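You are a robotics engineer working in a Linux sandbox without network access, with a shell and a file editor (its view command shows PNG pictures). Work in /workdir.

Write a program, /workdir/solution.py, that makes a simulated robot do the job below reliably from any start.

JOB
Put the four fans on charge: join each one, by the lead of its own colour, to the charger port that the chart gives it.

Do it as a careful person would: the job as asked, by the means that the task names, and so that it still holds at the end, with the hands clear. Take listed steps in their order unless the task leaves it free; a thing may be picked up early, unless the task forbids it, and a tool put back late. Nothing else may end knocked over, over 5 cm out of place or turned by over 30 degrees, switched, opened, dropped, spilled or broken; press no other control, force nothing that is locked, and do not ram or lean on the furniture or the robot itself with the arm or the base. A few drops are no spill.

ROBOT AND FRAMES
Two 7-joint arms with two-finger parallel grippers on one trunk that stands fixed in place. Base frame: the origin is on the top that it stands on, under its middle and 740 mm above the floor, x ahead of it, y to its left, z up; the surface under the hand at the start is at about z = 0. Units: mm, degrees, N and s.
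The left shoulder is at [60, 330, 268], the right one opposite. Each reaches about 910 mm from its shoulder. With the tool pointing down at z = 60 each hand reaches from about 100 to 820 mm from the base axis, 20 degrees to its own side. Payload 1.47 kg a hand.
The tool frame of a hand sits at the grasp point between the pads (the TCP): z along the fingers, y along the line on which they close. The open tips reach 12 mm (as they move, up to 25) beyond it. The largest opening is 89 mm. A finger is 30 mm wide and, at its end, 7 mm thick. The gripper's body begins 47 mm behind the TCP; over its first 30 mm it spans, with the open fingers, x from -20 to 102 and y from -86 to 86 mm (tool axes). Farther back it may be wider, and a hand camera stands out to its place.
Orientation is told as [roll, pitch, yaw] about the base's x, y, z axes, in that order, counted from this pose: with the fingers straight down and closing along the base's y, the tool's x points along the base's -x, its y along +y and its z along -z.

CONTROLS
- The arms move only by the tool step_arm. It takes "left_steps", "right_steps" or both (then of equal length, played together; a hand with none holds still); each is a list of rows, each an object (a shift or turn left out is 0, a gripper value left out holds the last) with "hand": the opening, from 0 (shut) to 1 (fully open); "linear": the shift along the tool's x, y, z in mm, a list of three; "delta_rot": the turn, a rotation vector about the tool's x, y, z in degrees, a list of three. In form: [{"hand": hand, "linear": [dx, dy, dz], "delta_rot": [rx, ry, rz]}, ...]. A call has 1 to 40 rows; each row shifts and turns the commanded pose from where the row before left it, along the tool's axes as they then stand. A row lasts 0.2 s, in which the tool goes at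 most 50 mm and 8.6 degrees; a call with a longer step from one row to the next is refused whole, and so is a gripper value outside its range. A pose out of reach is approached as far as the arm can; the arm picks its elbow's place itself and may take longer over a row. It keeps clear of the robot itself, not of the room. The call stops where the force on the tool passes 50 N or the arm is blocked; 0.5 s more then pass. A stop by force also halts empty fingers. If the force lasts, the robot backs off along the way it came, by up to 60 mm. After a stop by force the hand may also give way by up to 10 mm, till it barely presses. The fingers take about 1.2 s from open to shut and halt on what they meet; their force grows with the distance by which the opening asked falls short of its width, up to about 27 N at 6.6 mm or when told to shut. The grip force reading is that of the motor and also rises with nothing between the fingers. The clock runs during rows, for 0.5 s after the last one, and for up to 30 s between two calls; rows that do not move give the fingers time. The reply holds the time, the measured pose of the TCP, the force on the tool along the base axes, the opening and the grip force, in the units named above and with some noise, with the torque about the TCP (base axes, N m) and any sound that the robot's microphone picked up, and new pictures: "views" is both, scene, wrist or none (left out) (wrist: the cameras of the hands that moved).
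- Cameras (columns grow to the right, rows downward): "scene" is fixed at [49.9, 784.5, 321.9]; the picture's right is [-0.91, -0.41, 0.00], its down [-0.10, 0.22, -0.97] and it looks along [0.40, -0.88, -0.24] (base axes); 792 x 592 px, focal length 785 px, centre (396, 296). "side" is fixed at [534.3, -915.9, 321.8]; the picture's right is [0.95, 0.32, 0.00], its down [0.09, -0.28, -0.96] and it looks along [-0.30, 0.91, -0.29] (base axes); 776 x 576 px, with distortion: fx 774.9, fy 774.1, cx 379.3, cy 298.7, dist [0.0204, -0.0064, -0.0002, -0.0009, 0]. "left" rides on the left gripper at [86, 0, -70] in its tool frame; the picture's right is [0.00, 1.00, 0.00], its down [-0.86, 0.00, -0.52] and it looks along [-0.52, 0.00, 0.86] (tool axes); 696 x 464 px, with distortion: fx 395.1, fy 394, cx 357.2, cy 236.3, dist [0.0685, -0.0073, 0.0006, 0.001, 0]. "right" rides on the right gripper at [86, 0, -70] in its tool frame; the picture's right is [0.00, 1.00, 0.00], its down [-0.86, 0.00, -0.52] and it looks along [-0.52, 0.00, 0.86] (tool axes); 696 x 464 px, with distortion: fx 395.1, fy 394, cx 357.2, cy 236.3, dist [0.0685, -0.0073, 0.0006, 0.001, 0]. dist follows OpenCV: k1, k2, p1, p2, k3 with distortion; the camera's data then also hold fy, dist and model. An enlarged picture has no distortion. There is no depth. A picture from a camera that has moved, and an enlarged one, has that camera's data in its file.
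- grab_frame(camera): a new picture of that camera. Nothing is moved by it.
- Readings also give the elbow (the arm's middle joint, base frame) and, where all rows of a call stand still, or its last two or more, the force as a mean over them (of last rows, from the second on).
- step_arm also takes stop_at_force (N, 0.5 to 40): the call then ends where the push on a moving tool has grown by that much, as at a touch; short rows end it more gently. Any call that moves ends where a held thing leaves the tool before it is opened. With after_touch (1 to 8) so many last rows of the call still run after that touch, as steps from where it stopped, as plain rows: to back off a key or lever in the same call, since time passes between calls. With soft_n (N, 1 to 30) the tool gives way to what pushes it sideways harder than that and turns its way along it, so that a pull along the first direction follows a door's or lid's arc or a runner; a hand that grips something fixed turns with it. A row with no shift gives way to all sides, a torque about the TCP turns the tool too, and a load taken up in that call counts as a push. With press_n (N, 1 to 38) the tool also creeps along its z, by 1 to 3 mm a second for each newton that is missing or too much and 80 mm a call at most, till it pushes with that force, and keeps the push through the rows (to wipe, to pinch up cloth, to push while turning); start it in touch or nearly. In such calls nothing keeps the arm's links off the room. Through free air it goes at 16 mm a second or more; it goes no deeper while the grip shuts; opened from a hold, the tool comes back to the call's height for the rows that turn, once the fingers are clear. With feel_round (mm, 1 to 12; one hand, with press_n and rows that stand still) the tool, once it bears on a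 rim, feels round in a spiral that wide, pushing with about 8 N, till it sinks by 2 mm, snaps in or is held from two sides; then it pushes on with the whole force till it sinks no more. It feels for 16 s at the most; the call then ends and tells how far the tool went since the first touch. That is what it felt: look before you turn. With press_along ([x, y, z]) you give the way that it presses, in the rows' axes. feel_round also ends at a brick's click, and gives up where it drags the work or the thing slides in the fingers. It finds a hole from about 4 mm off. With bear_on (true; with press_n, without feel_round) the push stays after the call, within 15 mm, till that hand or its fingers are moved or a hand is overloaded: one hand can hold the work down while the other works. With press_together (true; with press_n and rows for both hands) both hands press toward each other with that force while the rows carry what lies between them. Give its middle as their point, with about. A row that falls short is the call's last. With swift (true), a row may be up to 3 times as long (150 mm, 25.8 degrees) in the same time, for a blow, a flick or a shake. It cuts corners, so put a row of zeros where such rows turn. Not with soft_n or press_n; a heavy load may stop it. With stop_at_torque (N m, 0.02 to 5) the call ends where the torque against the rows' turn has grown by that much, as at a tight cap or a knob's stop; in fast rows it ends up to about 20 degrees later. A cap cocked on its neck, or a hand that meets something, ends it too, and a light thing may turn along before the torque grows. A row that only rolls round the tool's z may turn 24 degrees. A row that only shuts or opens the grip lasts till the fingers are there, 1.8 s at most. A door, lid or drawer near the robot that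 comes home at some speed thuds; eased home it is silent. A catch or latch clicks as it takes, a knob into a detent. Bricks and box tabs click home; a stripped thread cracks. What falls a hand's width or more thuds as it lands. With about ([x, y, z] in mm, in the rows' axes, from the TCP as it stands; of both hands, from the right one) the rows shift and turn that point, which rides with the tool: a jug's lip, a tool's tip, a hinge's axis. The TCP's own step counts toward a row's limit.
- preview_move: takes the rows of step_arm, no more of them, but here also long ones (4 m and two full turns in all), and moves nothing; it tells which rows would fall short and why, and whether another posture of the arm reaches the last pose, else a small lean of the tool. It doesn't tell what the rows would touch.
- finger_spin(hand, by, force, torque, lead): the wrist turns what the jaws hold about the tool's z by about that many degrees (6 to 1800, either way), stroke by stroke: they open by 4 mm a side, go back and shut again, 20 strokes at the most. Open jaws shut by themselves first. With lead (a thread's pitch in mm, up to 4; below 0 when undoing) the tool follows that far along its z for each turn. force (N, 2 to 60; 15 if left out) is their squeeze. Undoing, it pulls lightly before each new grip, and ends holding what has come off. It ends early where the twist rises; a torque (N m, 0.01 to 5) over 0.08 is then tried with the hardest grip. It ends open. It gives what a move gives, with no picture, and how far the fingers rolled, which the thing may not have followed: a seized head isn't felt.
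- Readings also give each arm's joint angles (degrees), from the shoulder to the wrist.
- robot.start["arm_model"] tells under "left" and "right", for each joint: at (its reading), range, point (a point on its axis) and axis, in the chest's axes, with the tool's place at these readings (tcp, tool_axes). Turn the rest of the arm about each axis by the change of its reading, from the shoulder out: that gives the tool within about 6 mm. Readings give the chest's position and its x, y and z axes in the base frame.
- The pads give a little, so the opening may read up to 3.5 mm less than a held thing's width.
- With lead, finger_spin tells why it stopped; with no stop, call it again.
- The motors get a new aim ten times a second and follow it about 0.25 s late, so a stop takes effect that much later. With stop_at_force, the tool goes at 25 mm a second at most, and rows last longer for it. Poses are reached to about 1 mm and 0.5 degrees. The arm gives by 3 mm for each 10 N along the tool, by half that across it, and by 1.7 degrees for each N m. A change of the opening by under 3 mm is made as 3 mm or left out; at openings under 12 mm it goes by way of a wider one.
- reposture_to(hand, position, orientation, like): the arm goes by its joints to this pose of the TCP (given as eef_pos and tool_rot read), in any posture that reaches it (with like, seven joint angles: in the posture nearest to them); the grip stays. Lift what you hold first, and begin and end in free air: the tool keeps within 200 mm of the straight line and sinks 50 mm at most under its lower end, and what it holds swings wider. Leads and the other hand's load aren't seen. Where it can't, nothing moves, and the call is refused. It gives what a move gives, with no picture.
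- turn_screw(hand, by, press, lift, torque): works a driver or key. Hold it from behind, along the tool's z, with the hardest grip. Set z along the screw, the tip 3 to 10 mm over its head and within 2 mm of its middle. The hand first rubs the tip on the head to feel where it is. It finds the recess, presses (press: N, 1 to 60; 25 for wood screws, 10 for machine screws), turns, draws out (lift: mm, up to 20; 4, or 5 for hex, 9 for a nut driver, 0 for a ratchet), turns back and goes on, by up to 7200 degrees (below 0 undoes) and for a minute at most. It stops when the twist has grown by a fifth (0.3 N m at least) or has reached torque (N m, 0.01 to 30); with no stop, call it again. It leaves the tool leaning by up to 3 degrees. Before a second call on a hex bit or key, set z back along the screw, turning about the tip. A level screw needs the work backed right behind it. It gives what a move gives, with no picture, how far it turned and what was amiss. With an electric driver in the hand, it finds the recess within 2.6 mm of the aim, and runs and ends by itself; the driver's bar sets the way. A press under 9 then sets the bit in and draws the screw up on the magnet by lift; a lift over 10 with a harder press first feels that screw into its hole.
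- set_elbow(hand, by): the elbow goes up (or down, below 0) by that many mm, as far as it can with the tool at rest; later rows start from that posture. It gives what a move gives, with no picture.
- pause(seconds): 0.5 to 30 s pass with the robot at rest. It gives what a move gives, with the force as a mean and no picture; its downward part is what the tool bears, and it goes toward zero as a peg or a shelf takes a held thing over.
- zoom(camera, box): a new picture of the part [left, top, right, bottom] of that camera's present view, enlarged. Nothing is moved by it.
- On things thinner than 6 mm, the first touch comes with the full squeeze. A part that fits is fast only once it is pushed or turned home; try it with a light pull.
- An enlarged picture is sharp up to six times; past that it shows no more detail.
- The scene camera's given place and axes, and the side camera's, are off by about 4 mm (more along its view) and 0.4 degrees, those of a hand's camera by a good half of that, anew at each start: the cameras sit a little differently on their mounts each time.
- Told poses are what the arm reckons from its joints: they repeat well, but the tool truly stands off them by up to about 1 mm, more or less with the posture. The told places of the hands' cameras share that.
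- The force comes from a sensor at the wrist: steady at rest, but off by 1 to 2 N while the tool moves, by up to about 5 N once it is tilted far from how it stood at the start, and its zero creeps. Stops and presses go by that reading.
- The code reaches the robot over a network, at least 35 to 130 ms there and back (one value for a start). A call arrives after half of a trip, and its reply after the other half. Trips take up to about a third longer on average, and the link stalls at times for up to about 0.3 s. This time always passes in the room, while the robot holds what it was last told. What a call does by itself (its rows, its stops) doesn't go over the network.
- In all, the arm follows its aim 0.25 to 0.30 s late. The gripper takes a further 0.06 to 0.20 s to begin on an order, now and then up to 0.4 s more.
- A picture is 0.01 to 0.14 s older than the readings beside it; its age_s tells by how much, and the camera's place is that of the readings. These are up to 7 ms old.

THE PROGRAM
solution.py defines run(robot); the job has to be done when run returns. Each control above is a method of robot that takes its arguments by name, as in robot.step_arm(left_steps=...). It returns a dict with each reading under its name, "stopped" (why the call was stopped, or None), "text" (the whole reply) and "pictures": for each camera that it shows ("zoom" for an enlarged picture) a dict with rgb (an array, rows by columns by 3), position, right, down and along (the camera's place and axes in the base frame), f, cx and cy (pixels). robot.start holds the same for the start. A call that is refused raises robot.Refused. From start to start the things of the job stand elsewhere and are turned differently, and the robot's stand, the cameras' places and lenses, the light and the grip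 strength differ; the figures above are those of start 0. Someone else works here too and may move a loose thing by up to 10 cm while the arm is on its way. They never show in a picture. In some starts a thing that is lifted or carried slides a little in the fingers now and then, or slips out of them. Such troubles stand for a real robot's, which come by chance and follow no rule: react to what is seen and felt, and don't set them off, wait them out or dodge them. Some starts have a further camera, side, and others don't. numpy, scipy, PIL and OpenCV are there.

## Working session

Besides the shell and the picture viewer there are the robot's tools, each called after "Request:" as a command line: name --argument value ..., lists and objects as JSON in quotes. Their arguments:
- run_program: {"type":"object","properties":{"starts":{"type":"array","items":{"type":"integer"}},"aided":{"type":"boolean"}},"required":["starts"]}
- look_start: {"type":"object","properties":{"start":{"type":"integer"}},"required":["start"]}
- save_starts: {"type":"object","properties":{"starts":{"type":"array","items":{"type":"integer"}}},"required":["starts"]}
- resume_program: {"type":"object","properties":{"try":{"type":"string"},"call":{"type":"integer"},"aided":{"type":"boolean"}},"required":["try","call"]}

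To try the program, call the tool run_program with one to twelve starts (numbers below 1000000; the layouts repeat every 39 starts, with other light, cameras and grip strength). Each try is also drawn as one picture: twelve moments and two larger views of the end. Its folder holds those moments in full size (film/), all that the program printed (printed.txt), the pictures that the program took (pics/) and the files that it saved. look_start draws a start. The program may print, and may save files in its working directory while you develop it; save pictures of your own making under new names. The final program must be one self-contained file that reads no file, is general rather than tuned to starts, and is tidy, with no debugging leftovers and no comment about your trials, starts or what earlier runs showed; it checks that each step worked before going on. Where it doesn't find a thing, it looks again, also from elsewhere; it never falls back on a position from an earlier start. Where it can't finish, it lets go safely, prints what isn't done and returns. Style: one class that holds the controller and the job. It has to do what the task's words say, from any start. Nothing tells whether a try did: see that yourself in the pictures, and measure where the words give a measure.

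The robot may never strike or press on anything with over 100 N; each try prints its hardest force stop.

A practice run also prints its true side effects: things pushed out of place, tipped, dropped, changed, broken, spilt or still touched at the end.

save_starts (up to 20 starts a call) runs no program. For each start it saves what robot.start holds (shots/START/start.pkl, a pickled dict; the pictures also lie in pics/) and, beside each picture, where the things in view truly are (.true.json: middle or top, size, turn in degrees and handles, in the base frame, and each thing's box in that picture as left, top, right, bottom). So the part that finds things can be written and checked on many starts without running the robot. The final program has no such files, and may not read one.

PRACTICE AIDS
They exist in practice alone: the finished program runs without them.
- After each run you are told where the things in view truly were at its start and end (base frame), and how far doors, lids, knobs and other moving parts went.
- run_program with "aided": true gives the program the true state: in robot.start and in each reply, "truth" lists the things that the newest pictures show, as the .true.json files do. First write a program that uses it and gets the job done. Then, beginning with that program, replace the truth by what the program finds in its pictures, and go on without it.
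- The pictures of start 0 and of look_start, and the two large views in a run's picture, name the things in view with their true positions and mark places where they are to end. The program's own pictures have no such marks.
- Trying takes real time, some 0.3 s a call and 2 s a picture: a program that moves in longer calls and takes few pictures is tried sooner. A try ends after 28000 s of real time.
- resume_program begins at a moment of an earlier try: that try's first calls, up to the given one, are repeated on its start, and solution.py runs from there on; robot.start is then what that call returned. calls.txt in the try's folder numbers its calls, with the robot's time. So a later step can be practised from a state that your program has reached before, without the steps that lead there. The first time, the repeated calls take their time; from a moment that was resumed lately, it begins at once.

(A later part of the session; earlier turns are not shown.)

View /workdir/v/o.png

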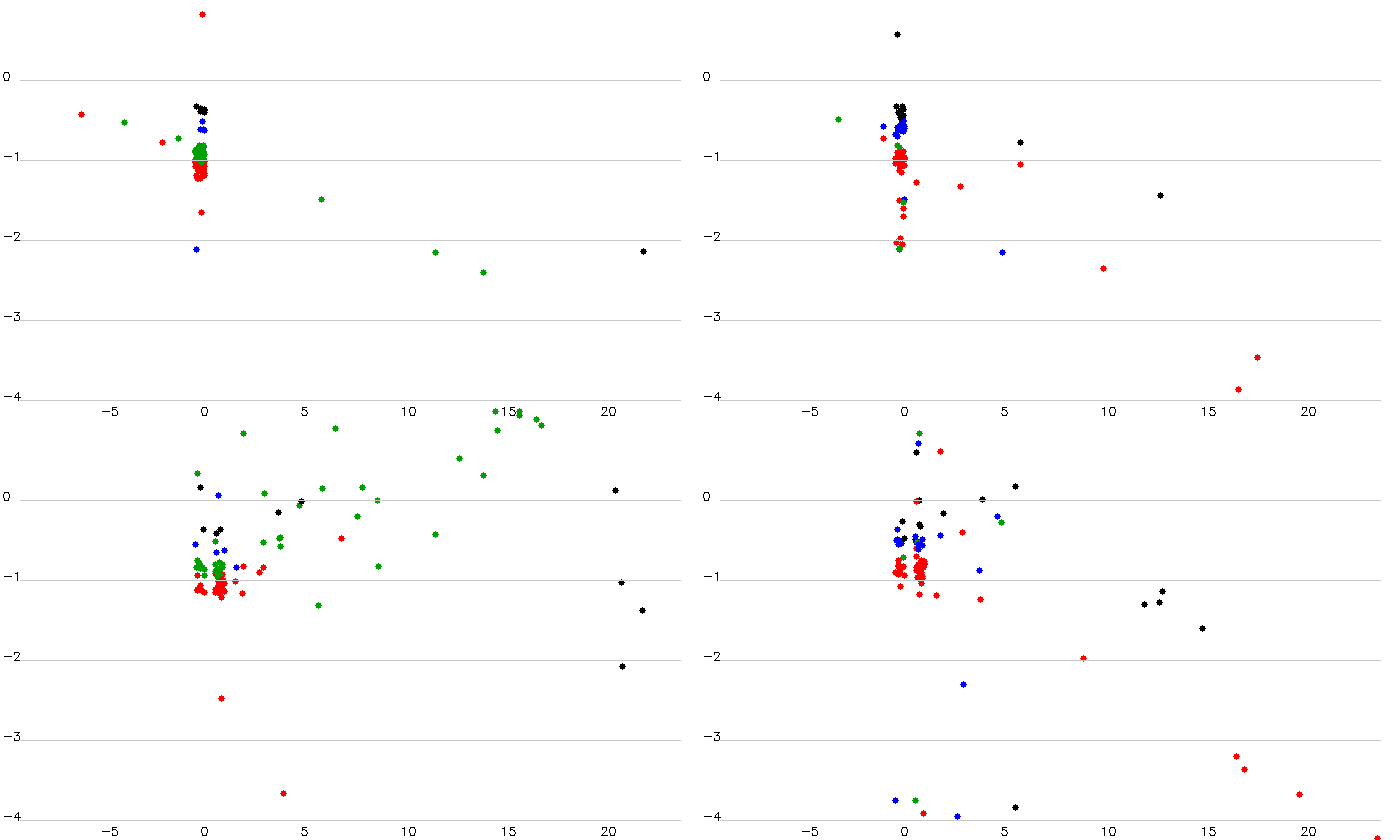

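```bash
cd /workdir; wc -l src/*.py solution.py; cat src/d_job.py
```

```text
   228 src/a_head.py
   337 src/b2_things.py
   163 src/b_see.py
   423 src/c_move.py
   607 src/d_job.py
  1758 solution.py
  3516 total

    # -----------------------------------------------------------------------------------------
    # Getting to know the bench

    def calibrate(self, hand):
        """Finds the camera's colour cast and its true place on the hand."""
        images = [self.lens[hand].rgb]
        for x, y in ((330, 400), (250, 480), (330, 250)):
            view = self.look_at(hand, np.array([x, SIDE[hand] * y, 0.0]), 450)
            if view is None:
                continue
            images.append(view.rgb)
            told = changed(self.in_tool(hand, view), rgb=np.max(images, 0))
            lens = fitted_lens(told)
            if lens is not None:
                self.lens[hand], self.mount[hand] = lens, compose(inverted(told), lens)
                self.gains[hand] = white_balance(images)
                log("mount", hand, self.mount[hand].place, np.degrees(turn_between(np.eye(3), self.mount[hand].axes)), self.gains[hand])  # DEBUG
                return
        raise Setback(f"the {hand} camera's place could not be checked")

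    def survey(self, colours, charger):
        """Finds the fans of these colours and, if asked, the charger; so it knows each plug's socket."""
        colours = list(colours)
        for x, y in ((440, 90), (440, -90), (330, 90), (330, -90), (500, 220), (500, -220), (380, 280), (380, -280)):
            view = self.look_at(hand_near((x, y)), np.array([x, y, 0.0]), 500, slant=np.radians(20))
            if view is None:
                continue
            if charger and (ports := find_ports(view)):
                self.ports, charger = ports, False
            found = {colour: fan for colour in colours if (fan := find_fan(view, colour))}
            self.fans.update(found)
            colours = [colour for colour in colours if colour not in found]
            log("survey", x, y, self.ports and self.ports[0].place, {c: (f.place, np.degrees(heading_of(f.axes[:, 0])).round(1)) for c, f in found.items()})  # DEBUG
            if not colours and not charger:
                break
        else:
            raise Setback("the charger and the four fans were not all found")
        self.chart = self.chart or self.find_chart()
        for colour, fan in self.fans.items():
            self.sockets[colour, "small"] = fan
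            self.sockets[colour, "large"] = changed(self.ports[self.chart.ports[colour] - 1], colour=colour)
        self.furniture = furniture_solids(self.fans.values(), self.ports, self.chart)
        self.known_seats.clear()

    def find_chart(self):
        """Reads the chart that stands behind the fans."""
        middle = np.mean([fan.place for fan in self.fans.values()], 0) * [1, 1, 0]
        heading = heading_of(sum(fan.axes[:, 0] for fan in self.fans.values()))
        for back, aside, slant in ((135, 0, 58), (135, 90, 50), (135, -90, 50), (220, 0, 58), (135, 0, 40)):
            foot = middle + upright(heading) @ [back, aside, 0]
            view = self.look_at(hand_near(foot), foot - chart_axes(heading)[:, 1] * 190, 440, [heading], np.radians(slant))
            chart = view and read_chart(view, foot, heading)
            log("chart", chart)  # DEBUG
            if chart:
                return chart
        raise Setback("the chart could not be read")

    def look_over(self, hand, x, y):
        """A picture of the bench around this point; close to the robot, the camera looks back at it."""
        heading, slant = (0, 8) if x > 150 else (180, 28)
        return self.look_at(hand, np.array([x, y, 0.0]), 400, np.radians(heading + np.array([0, 25, -25])), np.radians(slant))

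    def in_plain_view(self, view, points):
        """Whether no obstacle stands between the camera and each of these points of the bench."""
        sights = at_height(view, points[..., None, :], np.arange(5.0, 80, 8)[:, None])
        return distance_to(self.obstacles(), sights).min(-1) > 1

    def loose_plugs(self, view, key, middle, half):
        """The plugs of the key's colour that lie in plain view on the bench."""
        kinds = [kind for colour, kind in (key, other_end(key)) if (colour, kind) not in self.seated]
        return [plug for plug in find_plugs(view, key[0], kinds, middle, half) if self.in_plain_view(view, body_middle(plug))]

    def search(self, key):
        """Looks over the bench from one place after another until it sees the plug; or None."""
        colour, kind = key
        side = np.sign(self.fans[colour].place[1] - np.mean([fan.place[1] for fan in self.fans.values()]))
        spots = [(x, y * sign) for sign in (side, -side)
                 for x, y in ((330, 330), (190, 170), (190, 480), (60, 170), (60, 490), (520, 400), (330, 90))]
        if key in self.last_seen:
            x, y, _ = self.last_seen[key]
            spots[:0] = [(max(x + ahead, 190), y + aside) for ahead, aside in ((60, 0), (120, 90), (120, -90))]
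        doubtful, traces = [], [self.sockets[key].place[None]]
        for x, y in spots:
            view = self.look_over(hand_near((x, y)), x, y)
            if view is None:
                continue
            plugs = self.loose_plugs(view, key, seen_middle(view, 0), (380, 400))
            for plug in plugs: log("   seen", plug.colour, plug.kind, plug.flat, plug.place, np.degrees(heading_of(plug.axes[:, 0])), plug.all)  # DEBUG
            others = [plug for plug in plugs if plug.kind != kind and plug.support > 0.75]
            if others:
                self.last_seen[other_end(key)] = others[0].place
            told_apart = others or other_end(key) in self.seated
            plug = max((plug for plug in plugs if plug.kind == kind and (plug.flat or told_apart)),
                       key=lambda plug: plug.support, default=None)
            if plug and (plug.support > 0.75 or any(np.linalg.norm(plug.place - place) < 6 for place in doubtful)):
                self.last_seen[key] = plug.place
                self.other_leads = coloured_points(view, set(COLOURS) - {colour})
                return plug
            doubtful += [plug.place] if plug else []
            points = coloured_points(view, [colour])
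            traces.append(points[self.in_plain_view(view, points)])
        traces = np.vstack(traces)
        far = np.linalg.norm(traces - self.sockets[other_end(key)].place, axis=1)
        near = np.linalg.norm(traces - (doubtful or [self.last_seen.get(key, np.inf)])[-1], axis=1)
        self.last_seen[key] = traces[near.argmin() if near.min() < 60 else np.argsort(far)[int(0.98 * len(far))]]
        return None

    def pieces_of_lead(self, key):
        """Places where the plug's lead can be pinched, near the plug and away from other leads."""
        end = self.last_seen[key]
        hand, middle = hand_near(end), np.array([max(end[0] + 80, 200), end[1], 0.0])
        views = [self.look_over(hand, middle[0] + x, middle[1] + y) for x, y in ((0, 0), (80, 0), (30, -100 * SIDE[hand]))]
        views = [view for view in views if view]
        points = lead_points(views, key[0], middle, self.fans[key[0]]) if len(views) > 1 else []
        if len(points) < 20:
            return []
        self.other_leads = coloured_points(views[0], set(COLOURS) - {key[0]})
        pieces = [piece for piece in cord_pieces(points, end) if 20 < piece.along < 260]
        log("   pieces", len(points), end, [(body_middle(p).round(), round(p.along), round(np.degrees(heading_of(p.axes[:, 0])))) for p in pieces])  # DEBUG
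        return sorted(pieces, key=lambda piece: abs(piece.along - 45) + 12 * max(14 - self.apart_from_leads(body_middle(piece)), 0))

    def apart_from_leads(self, points):
        return cKDTree(self.other_leads[:, :2]).query(points[..., :2])[0]

    def went_wrong(self, thing):
        """Whether an earlier attempt at a thing in this place came to nothing."""
        return any(np.linalg.norm(body_middle(thing) - place) < 8 for place in self.mishaps)

    # -----------------------------------------------------------------------------------------
    # Picking up and laying down

    def seat_postures(self, hand, plug, grip):
        """For both ways round, the postures from which the plug goes straight down into its socket."""
        key = plug.colour, plug.kind
        case = hand, key, plug.flat, grip.tilt, frozenset(self.seated)
        if case not in self.known_seats:
            tools = seated_tools(self.sockets[key], changed(plug, **vars(inverted(grip))))
            self.known_seats[case] = [
                self.postures(hand, raised(tool, SOCKET_HOVER), plug.across + 9, SOCKET_HOVER, alone=True)
                if self.hand_room(tool.place, tool.axes, plug.across) > 0 else NO_POSTURES for tool in tools]
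        return self.known_seats[case]

    def pick_options(self, thing, for_socket):
        """Hands, grips and postures that pick the thing, if asked so that it can go in; the cheapest first."""
        options = []
        for hand in HANDS:
            for rank, grip in enumerate(seating_grips(thing) if for_socket else carrying_grips(thing)):
                seats, seat_costs = joined(self.seat_postures(hand, thing, grip)) if for_socket else NO_POSTURES
                if for_socket and not len(seats):
                    continue
                picks, costs = self.postures(hand, raised(compose(thing, grip), PICK_HOVER),
                                             thing.across + 8, PICK_HOVER, alone=True)
                costs = costs + (0.25 if for_socket else 0.1) * rank + max(0, -SIDE[hand] * thing.place[1]) / 200
                onward = [None] * len(picks)
                if for_socket:
                    further = seat_costs + self.effort(picks[:, None], seats)
                    costs, onward = costs + further.min(1), seats[further.argmin(1)]
                options += [Record(cost=costs[i], hand=hand, grip=grip, pick=picks[i], seat=onward[i])
                            for i in np.argsort(costs)[:6]]
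        return sorted(options, key=lambda option: option.cost)

    def pick_plans(self, thing, for_socket):
        """The options to pick the thing that have a route on to the socket, if one is needed."""
        for option in self.pick_options(thing, for_socket)[:40]:
            if not for_socket or self.route(option.hand, option.pick, option.seat, thing.across + 1, alone=True):
                log("   plan", option.hand, np.degrees(option.grip.tilt), option.cost, np.degrees(option.pick).round(), for_socket and np.degrees(option.seat).round())  # DEBUG
                yield option

    def look_again(self, hand, key, thing):
        """The thing as it lies now: a plug and its neck are looked at from close by."""
        if thing.along:
            return neck_of(self.look_again(hand, key, thing.plug)) if thing.plug else thing
        self.rest()
        view = self.close_up(hand, body_middle(thing), 36)
        fits = [fit_lying(view, thing)] + self.loose_plugs(view, key, body_middle(thing), (50, 50))
        seen = max((fit for fit in fits if fit.kind == thing.kind), key=lambda fit: fit.support)
        log("   lying", seen.flat, seen.support)  # DEBUG
        if seen.support < 0.8 and (askew := fit_askew(view, seen)).support > seen.support + 0.12:
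            seen = askew
        log("   close", seen.kind, seen.flat, seen.place, np.degrees(heading_of(seen.axes[:, 0])), np.degrees(seen.axes[2, 0]), seen.support)  # DEBUG
        if seen.support < 0.66:
            raise Awkward("it did not lie where it had been seen")
        self.last_seen[key] = seen.place
        return seen

    def hover_over(self, key, thing, for_socket):
        """Brings a hand over the thing; tells the plan that it follows, and the thing as it lies now."""
        for _ in range(4):
            for plan in islice(self.pick_plans(thing, for_socket), 6):
                self.go_home(other_hand(plan.hand))
                self.set_opening(plan.hand, thing.across + 18)
                if self.travel(plan.hand, plan.pick[None], np.zeros(1)):
                    break
            else:
                raise Awkward("no hand can take it where it lies")
            planned, thing = thing, self.look_again(plan.hand, key, thing)
            if (thing.flat == planned.flat and np.linalg.norm(thing.place - planned.place) < 5
                    and thing.axes[:, 0] @ planned.axes[:, 0] > 0.995):
                return plan, thing
        raise Awkward("it did not lie still")

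    def straddle(self, hand, grasp, opening, deeper):
        """Lowers the open fingers until they touch; tells how far they stay above the grasp."""
        self.set_opening(hand, opening)
        if not (self.settle(hand, raised(grasp, 18)) or self.glide(hand, raised(grasp, 5), step=4, stop_at_force=6)):
            self.glide(hand, raised(grasp, -deeper), step=1, stop_at_force=4)
        miss = self.pose(hand).place - grasp.place
        log("   touch", miss, self.force(hand))  # DEBUG
        return miss[2] if np.linalg.norm(miss[:2]) < 3 else np.inf

    def take(self, key, thing, for_socket=False):
        """Pinches a plug or a piece of its lead and lifts it; if asked, so that it can go into its socket."""
        plan, thing = self.hover_over(key, thing, for_socket)
        hand, grasp = plan.hand, compose(thing, plan.grip)
        hover, posture = self.pose(hand), self.joints(hand)
        roughly_seen = thing.along and not thing.plug
        roomy = roughly_seen and self.hand_room(grasp.place, grasp.axes, 22) > 0 and self.apart_from_leads(body_middle(thing)) > 12
        above = self.straddle(hand, grasp, 22 if roomy else thing.across + 8, 12 if roughly_seen else 5)
        reached = above < (5.0 if roughly_seen else 3.8)
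        if reached:
            self.lift(hand, 1.5)
            self.set_opening(hand, 0)
            log("   shut", self.pose(hand).place - grasp.place, self.force(hand), self.opening(hand))  # DEBUG
        if not (reached and thing.across - 2.3 < self.opening(hand) < thing.across + 1.5):
            self.picture(hand)  # DEBUG
            if reached:
                self.set_opening(hand, max(thing.across, self.opening(hand)) + 8)
            self.glide(hand, hover, step=15)
            raise Awkward("the fingers did not close on it" if reached else "something lay in the fingers' way")
        place = self.in_tool(hand, thing).place * [1, 0, 1]
        self.held = changed(thing, key=key, hand=hand, place=place, axes=plan.grip.axes.T, grip=plan.grip, posture=posture)
        self.lift(hand, PICK_HOVER if for_socket else 22, step=20)

    def check_hold(self):
        """Measures anew how far along and to the side the plug sits in the fingers."""
        hand = self.held.hand
        guess = compose(self.pose(hand), self.held)
        view = self.close_up(hand, body_middle(guess), 28)
        fit = fit_plug(view, guess, [5, 2, 0.05, 0.002, 0.002, 0.005], [6, 3, 1.5, 0.8, 0.6])
        t = self.truth.get(f"{guess.kind} {guess.colour} plug")  # DEBUG
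< truncated lines 250-334 >
...eld = self.held, None
        self.set_opening(held.hand, held.across + 9)
        withdrawn = shifted(self.pose(held.hand), [0, 0, -back])
        self.glide(held.hand, withdrawn, step=15)
        self.glide(held.hand, raised(withdrawn, up), step=25)

    # -----------------------------------------------------------------------------------------
    # Putting a plug in

    def over(self, socket, height, offset=(0.0, 0.0)):
        """The tool's pose that has the held plug so high over its home, turned as it is now.

        The offset is given aside and along the camera's depth.
        """
        axes, held = self.pose(self.held.hand).axes, shifted(self.held, [0, -offset[0], -offset[1]])
        return raised(max(seated_tools(socket, held), key=lambda tool: np.trace(axes.T @ tool.axes)), height)

    def locate(self, socket):
        """The socket where the lines of sight to its slot meet; whether it was seen, and seen with no lead on it."""
        hand, sights, found, crossed, clear = self.held.hand, [], socket, False, False
        for height, aside in ((SOCKET_HOVER, 0), (40, 0), (75, 25), (75, -25)):
            if self.glide(hand, shifted(self.over(found, height), [0, aside, 0]), still=2, stop_at_force=10):
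                return changed(socket, seen=False, crossed=False)
            reach = 4 if any(sight.support > 0.85 for sight in sights) else 12
            view = self.close_up(hand, found.place, reach + 12)
            slot = find_slot(view, found, reach)
            covered = lead_lies_on(view, slot or found)
            crossed, clear = crossed or covered, clear or bool(slot and slot.support > 0.85 and not covered)
            log("   slot", slot and (slot.place, np.degrees(heading_of(slot.axes[:, 0])).round(1), slot.contrast.round(2), slot.support.round(2)), covered)  # DEBUG
            if slot:
                sights.append(changed(slot, ray=unit(slot.place - view.place)))
                best = max(sights, key=lambda sight: sight.support)
                sights = [sight for sight in sights if np.linalg.norm(sight.place - best.place) < 3]
                found = changed(slot if slot.support > 0.85 else found, place=meeting_point(sights, socket.place))
            if clear and sum(sight.support for sight in sights) > 1.65:
                break
        log("   socket", found.place, crossed and not clear)  # DEBUG
        self.glide(hand, self.over(found, 40), stop_at_force=10)
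        return changed(found, seen=bool(sights), crossed=crossed and not clear)

    def sweep(self, socket, angle):
        """Draws the plug's nose just over the slot along this line, to push off a lead that lies on it."""
        hand, skim = self.held.hand, self.over(socket, PLUGS[socket.kind].nose)

        def free_run(way):
            runs = np.arange(0.0, 32, 2)
            shifts = runs[:, None] * way
            room = np.minimum(self.hand_room(skim.place + shifts + UP, skim.axes, self.held.across),
                              distance_to(self.obstacles(), socket.place + shifts + UP * 9) - 7)
            return max(runs[room < 0].min(initial=32) - 2, 0)

        way = max(level(angle), -level(angle), key=free_run)
        start = changed(skim, place=skim.place - way * min(free_run(-way), 12))
        self.settle(hand, raised(start, 10))
        touched = self.glide(hand, raised(start, -2.5), step=1, stop_at_force=2.5)
        height = self.pose(hand).place[2] - skim.place[2] + 1.0 if touched else 1.0
        self.glide(hand, raised(start, height), still=2)
        self.glide(hand, changed(skim, place=skim.place + way * free_run(way) + UP * height), step=3, stop_at_force=4)
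        log("   sweep", np.degrees(heading_of(way)), free_run(-way), free_run(way), touched, height, self.pose(hand).place - skim.place, self.force(hand))  # DEBUG
        self.lift(hand, 12)

    def feed(self, depth, unloaded):
        """Moves the held plug down by so much while giving way sideways; tells the push on it then."""
        hand, now = self.held.hand, self.pose(self.held.hand)
        give = np.clip(0.2 * (self.force(hand) - unloaded), -0.7, 0.7)
        self.glide(hand, changed(now, place=now.place + [give[0], give[1], -depth]), still=2)
        log("      feed", depth, self.pose(hand).place - self.aim.place, self.force(hand) - unloaded, "SNAP" * self.heard("snap"))  # DEBUG
        return (self.force(hand) - unloaded)[2]

    def ease_off(self, unloaded, height=-np.inf):
        """Draws the hand back until it hardly pushes and is above the height; tells the push that is left."""
        hand = self.held.hand
        push = (self.force(hand) - unloaded)[2]
        for _ in range(20):
            if push < 1.5 and self.pose(hand).place[2] > height:
                break
            push = self.feed(-np.clip(0.3 * push, 2.0 if np.isfinite(height) else 1.0, 4.0), unloaded)
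        return push

    def press_home(self, unloaded):
        """Takes a plug that has caught in its socket short of home higher up, and pushes it the rest of the way."""
        hand = self.held.hand
        for limit in (4.0, SEATING_FORCE + 6):
            for _ in range(14):
                if self.feed(1.5, unloaded) > limit or self.heard("snap"):
                    break
            snapped = self.heard("snap")
            self.ease_off(unloaded)
            if snapped:
                return
            self.set_opening(hand, self.held.across + 4)
            self.lift(hand, 3)
            self.set_opening(hand, 0)
        self.jammed.add(self.held.key)

    def push(self, socket, offset, height, rim_error):
        """Feels from this height over the rim whether the nose enters, and if so pushes it home.

        A socket yields under the nose and its rim does not. Tells whether the plug is in, whether
        something lay in its way, and how high over the rim it first met anything.
        """
        hand, rim = self.held.hand, self.over(socket, PLUGS[socket.kind].nose, offset)
        self.aim = self.over(socket, 0)  # DEBUG
        if self.settle(hand, raised(rim, height)):
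            return False, True, height
        unloaded, pushes, heights, snapped = self.force(hand), [0.0], [height], False
        log("   push", offset, self.pose(hand).place - self.aim.place)  # DEBUG

        def height_at(push):
            return np.interp(push, np.maximum.accumulate(pushes), heights)

        while not snapped and pushes[-1] < SEATING_FORCE and heights[-1] > -15 and len(pushes) < 45:
            firm = max(pushes) > PROBING_FORCE
            if firm and (height_at(2.0) - height_at(PROBING_FORCE) < 1.0 or height_at(2.0) > rim_error):
                break
            pushes.append(self.feed(2.0 if firm or heights[-1] > 3 and max(pushes) < 1 else 1.0, unloaded))
            heights.append(self.pose(hand).place[2] - rim.place[2])
            snapped = self.heard("snap")
        met, stiff = height_at(2.0), max(pushes) >= SEATING_FORCE
        left = self.ease_off(unloaded, -np.inf if snapped else rim.place[2] + max(met, 0) + 1)
        log("   pushed", offset, snapped, met, met - height_at(PROBING_FORCE), max(pushes), heights[-1], self.pose(hand).place - self.aim.place, left)  # DEBUG
        caught = not snapped and max(pushes) > 14 and left < -1.0
        if caught:
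            self.press_home(unloaded)
        return snapped or caught, met > rim_error or stiff and met - heights[-1] > 2.5, met

    def seat(self, socket, rim_error):
        """Feels for the slot around where it was seen; tells whether the plug is in, or else was blocked."""
        hand, height = self.held.hand, 6.0
        for probe in PROBES + [0, self.depth_error[hand]]:
            is_in, blocked, met = self.push(socket, probe, height, rim_error)
            if is_in:
                found = (self.pose(hand).place - self.over(socket, 0).place) @ compose(self.pose(hand), self.held).axes[:, 2]
                self.depth_error[hand] += 0.6 * np.clip(found - self.depth_error[hand], -2, 2)
                log("   depth", found, self.depth_error)  # DEBUG
            if is_in or blocked:
                return is_in
            height = max(met, 0) + 2
        self.picture(hand)  # DEBUG
        raise Setback("it did not find its way in")

    def insert(self, key):
        """Takes the held plug to its socket, clears that if need be, pushes the plug home and lets go."""
        held, hand = self.held, self.held.hand
        self.check_hold()
        if not self.travel(hand, *joined(self.seat_postures(hand, held, held.grip))):
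            raise Setback("its socket could not be reached")
        for swept in range(MOST_SWEEPS + 1):
            socket = self.locate(self.sockets[key])
            if socket.seen and (swept == MOST_SWEEPS or not socket.crossed):
                self.check_hold()
                if self.seat(socket, 1.2 + 0.6 * swept):
                    self.sockets[key] = socket
                    self.seated.add(key)
                    return self.let_go(55, 65)
            if swept == MOST_SWEEPS or not (socket.seen or socket.crossed):
                break
            for angle in (45, 135):
                self.sweep(socket, heading_of(socket.axes[:, 0]) + np.radians(angle + 45 * swept))
        if socket.seen:
            raise Setback("something lay on its socket")
        self.put_back()
        self.survey([key[0]] if key[1] == "small" else [], charger=key[1] == "large")
        raise Setback("its socket was not where it had been")

    def put_back(self):
        """Takes the held plug back to where it was picked, and lays it down near there."""
        hand = self.held.hand
        self.lift(hand, max(170 - self.pose(hand).place[2], 0))
        self.travel(hand, self.held.posture[None], np.zeros(1))
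        self.lay_down()

    # -----------------------------------------------------------------------------------------
    # The job

    def bring_out(self, key, plug):
        """Lays a plug that lies awkwardly or out of sight elsewhere, taking it by any grip or by its lead."""
        def things():
            if plug:
                yield from (plug, neck_of(plug))
            yield from self.pieces_of_lead(key)

        for thing in things():
            if not self.went_wrong(thing):
                self.mishaps.append(body_middle(thing))
                with suppress(Awkward):
                    self.take(key, thing)
                    return self.lay_down()
        self.mishaps.clear()

    def connect(self, key):
        """Makes one attempt to put the plug into its socket."""
        plug = self.search(key)
        try:
            if plug is None:
                raise Awkward("it was not found")
            self.take(key, plug, for_socket=True)
        except Awkward as why:
            log("   awkward", why)  # DEBUG
            self.bring_out(key, plug)
            raise
        self.insert(key)

    def inspect(self):
        """Looks at the sockets, and counts a plug as loose again if its slot is bare."""
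        self.popped = False
        middle = np.mean([socket.place for socket in self.sockets.values()], 0)
        for aside in (60, -60):
            point = middle + [70, aside, 0]
            hand = hand_near(point)
            if self.look_at(hand, point, 420, slant=np.radians(20)) is None:
                continue
            for key in sorted(self.seated):
                view = self.close_up(hand, self.sockets[key].place, 30)
                slot = find_slot(view, self.sockets[key], 4)
                log("   inspect", key, slot and (slot.contrast, slot.support))  # DEBUG
                if slot and slot.support > 0.85:
                    self.seated.remove(key)

    def ways_in(self, key, seated):
        """How many hands can easily put the plug in while these others are in their sockets."""
        self.seated, before = seated, self.seated
        plug = lying_plug(*key, True, np.zeros(3), 0.0)
        count = sum(any((joined(self.seat_postures(hand, plug, grip))[1] < EASY_COST).any() for grip in seating_grips(plug))
                    for hand in HANDS)
        self.seated = before
        return count

    def order_of_leads(self):
        """The colours in their order: first those that the other plugs would hem in, then the inner fans."""
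        middle = np.mean([fan.place for fan in self.fans.values()], 0)
        hemmed_in = {key[0] for key in self.sockets
                     if (count := self.ways_in(key, set(self.sockets) - {key})) < len(HANDS) and count < self.ways_in(key, set())}
        return sorted(COLOURS, key=lambda colour: (colour not in hemmed_in, np.linalg.norm(self.fans[colour].place - middle)))

    def connect_all(self, setbacks):
        """Joins lead after lead, each at its fan first; a stubborn plug has to wait for the others."""
        order = self.order_of_leads()
        log("order", order)  # DEBUG
        while True:
            keys = [key for key in self.sockets if key not in self.seated and len(setbacks[key]) < MOST_ATTEMPTS]
            if not keys:
                return
            key = min(keys, key=lambda key: (len(setbacks[key]) // 4, order.index(key[0]), key[1] == "large"))
            log("==", key, self.calls, self.state["time"], time.process_time())  # DEBUG
            try:
                self.connect(key)
                setbacks[key].append("it came out again")
            except Setback as why:
                log("SETBACK", key, why)  # DEBUG
                setbacks[key].append(str(why))
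                with suppress(Setback):
                    if self.held:
                        self.put_back()
            if self.popped or len(self.seated) == len(self.sockets):
                self.inspect()

    def run(self):
        setbacks = {(colour, kind): [] for colour in COLOURS for kind in PLUGS}
        try:
            for hand in HANDS:
                self.calibrate(hand)
            self.survey(COLOURS, charger=True)
            self.connect_all(setbacks)
        except Setback as why:
            print(f"Stopped: {why}.")
        except TimeoutError:  # DEBUG
            return print("TIMEOUT", [(c[0] + k[0], (c, k) in self.seated, [w[:18] for w in r]) for (c, k), r in setbacks.items() if len(r) > 1 or (c, k) not in self.seated])  # DEBUG
        for hand in HANDS:
            self.go_home(hand)
        for (colour, kind), reasons in setbacks.items():
            if (colour, kind) not in self.seated:
                print(f"Not done: the {kind} {colour} plug is not in its socket; {(reasons or ['it was not tried'])[-1]}.")
            elif (colour, kind) in self.jammed:
                print(f"Not done: the {kind} {colour} plug is caught in its socket short of home.")
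        if len(self.seated - self.jammed) == len(setbacks):
            print("All four fans are on charge.")
        print([(c[0] + k[0], r[:-1]) for (c, k), r in setbacks.items() if len(r) > 1])  # DEBUG


def run(robot):
    FanCharging(robot).run()
```

```bash
cd /workdir; sed -n 243,340p src/d_job.py
```

```text
        if fit.support > 0.35:
            self.held = self.in_tool(hand, fit)

    def free_spots(self):
        """Where to move the hand so that the plug comes to lie well, with the plug there; the best first.

        A plug that is drawn by its lead trails straight behind the hand.
        """
        held, anchor, now = self.held, self.anchor(self.held.key), self.pose(self.held.hand)
        xs, ys = grid((210, 540), 30)
        middles = np.stack([xs + 340, ys, 0 * xs], -1).reshape(-1, 3)
        spots = []
        for heading in np.radians(np.arange(0, 360, 20)):
            plug = lying_plug(*held.key, held.flat, np.zeros(3), heading)
            tools = [compose(plug, grip) for grip in seating_grips(plug)[::2]]
            room = np.minimum(np.max([self.hand_room(middles + tool.place + UP * 3, tool.axes, 30) for tool in tools], 0),
                              distance_to(self.obstacles(), middles + plug.place) - 20)
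            if held.along:
                rest = changed(now, place=-level(heading) * (held.along - BODY_LENGTH / 2))
                trail = (self.last_seen[held.key] - middles) * [1, 1, 0]
                usable = trail @ level(heading) > np.maximum(0.95 * np.linalg.norm(trail, axis=1), 40)
            else:
                rest = compose(plug, inverted(held))
                usable = self.hand_room(middles + rest.place, rest.axes, held.across + 9) > 0
            places = (middles + rest.place) * [1, 1, 0] + UP * now.place[2]
            usable &= places[:, 0] > 60
            natural = level(np.pi)
            if anchor is not None:
                reach = max(SLACK_REACH - held.along, np.linalg.norm(now.place - anchor))
                usable &= np.linalg.norm(places - anchor, axis=1) < reach
                natural = unit((middles - anchor) * [1, 1, 0])
            costs = (np.linalg.norm(places - now.place, axis=1) / 250 - 0.7 * natural @ level(heading)
                     + 0.3 * np.linalg.norm(turn_between(now.axes, rest.axes)) + np.maximum(40 - room, 0) / 25
                     + np.maximum(35 - self.apart_from_leads(middles), 0) / 20 + self.random.uniform(0, 0.3, len(room)))
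            spots += [(costs[i], changed(rest, place=places[i]), changed(plug, place=plug.place + middles[i]))
                      for i in np.flatnonzero(usable & (room > 5))]
        spots = [spot[1:] for spot in sorted(spots, key=lambda spot: spot[0])[:400]]
        return list(compress(spots, self.in_straight_reach(held.hand, [tool for tool, _ in spots]))) if spots else []

    def hardship(self, plug):
        """What it costs at the worst to take a plug to its socket, if it turns a little as it is let go."""
        worst = 0.0
        for twist in (0.0, 0.3, -0.3):
            options = self.pick_options(changed(plug, axes=upright(twist) @ plug.axes), True)
            if not options and not twist:
                return np.inf
            worst = max(worst, options[0].cost if options else 9.0)
        return worst

    def best_spot(self):
        """The hand's pose and the plug's at a free spot from which it goes to its socket easily, or None."""
        tried = []
        for tool, plug in self.free_spots():
            if not any(np.linalg.norm(plug.place - other.place) < 65 and plug.axes[:, 0] @ other.axes[:, 0] > 0.9
                       for _, _, other in tried):
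                tried.append((self.hardship(plug), tool, plug))
                if tried[-1][0] < EASY_COST or len(tried) == 14:
                    break
        log("   spots", np.array([t[0] for t in tried]))  # DEBUG
        return min(tried, key=lambda spot: spot[0])[1:] if tried else None

    def lay_down(self):
        """Moves what is held, low over the bench, to a free spot and lets it go there."""
        held, hand = self.held, self.held.hand
        spot = self.best_spot()
        if spot is None:
            self.lift(hand, 50)
            spot = self.best_spot()
        if spot:
            tool, plug = spot
            log("   lay", plug.place, np.degrees(heading_of(plug.axes[:, 0])), tool.place)  # DEBUG
            self.glide(hand, tool, step=5, stop_at_force=5)
            self.last_seen[held.key] = plug.place
            log("   laid", self.pose(hand).place - tool.place, self.force(hand))  # DEBUG
        now = self.pose(hand)
        drops = np.arange(0.0, 400, 3)
        blocked = self.hand_room(now.place - np.outer(drops, UP), now.axes, held.across + 9) < 0
        self.glide(hand, raised(now, -min(drops[blocked].min(initial=400), now.place[2])), step=3, stop_at_force=4)
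        self.lift(hand, 1.5)
        self.let_go(0, PICK_HOVER)

    def let_go(self, back, up):
        """Opens the fingers, draws them back along themselves and lifts the hand."""
        held, self.held = self.held, None
        self.set_opening(held.hand, held.across + 9)
        withdrawn = shifted(self.pose(held.hand), [0, 0, -back])
        self.glide(held.hand, withdrawn, step=15)
        self.glide(held.hand, raised(withdrawn, up), step=25)

    # -----------------------------------------------------------------------------------------
    # Putting a plug in

    def over(self, socket, height, offset=(0.0, 0.0)):
        """The tool's pose that has the held plug so high over its home, turned as it is now.

        The offset is given aside and along the camera's depth.
        """
        axes, held = self.pose(self.held.hand).axes, shifted(self.held, [0, -offset[0], -offset[1]])
```

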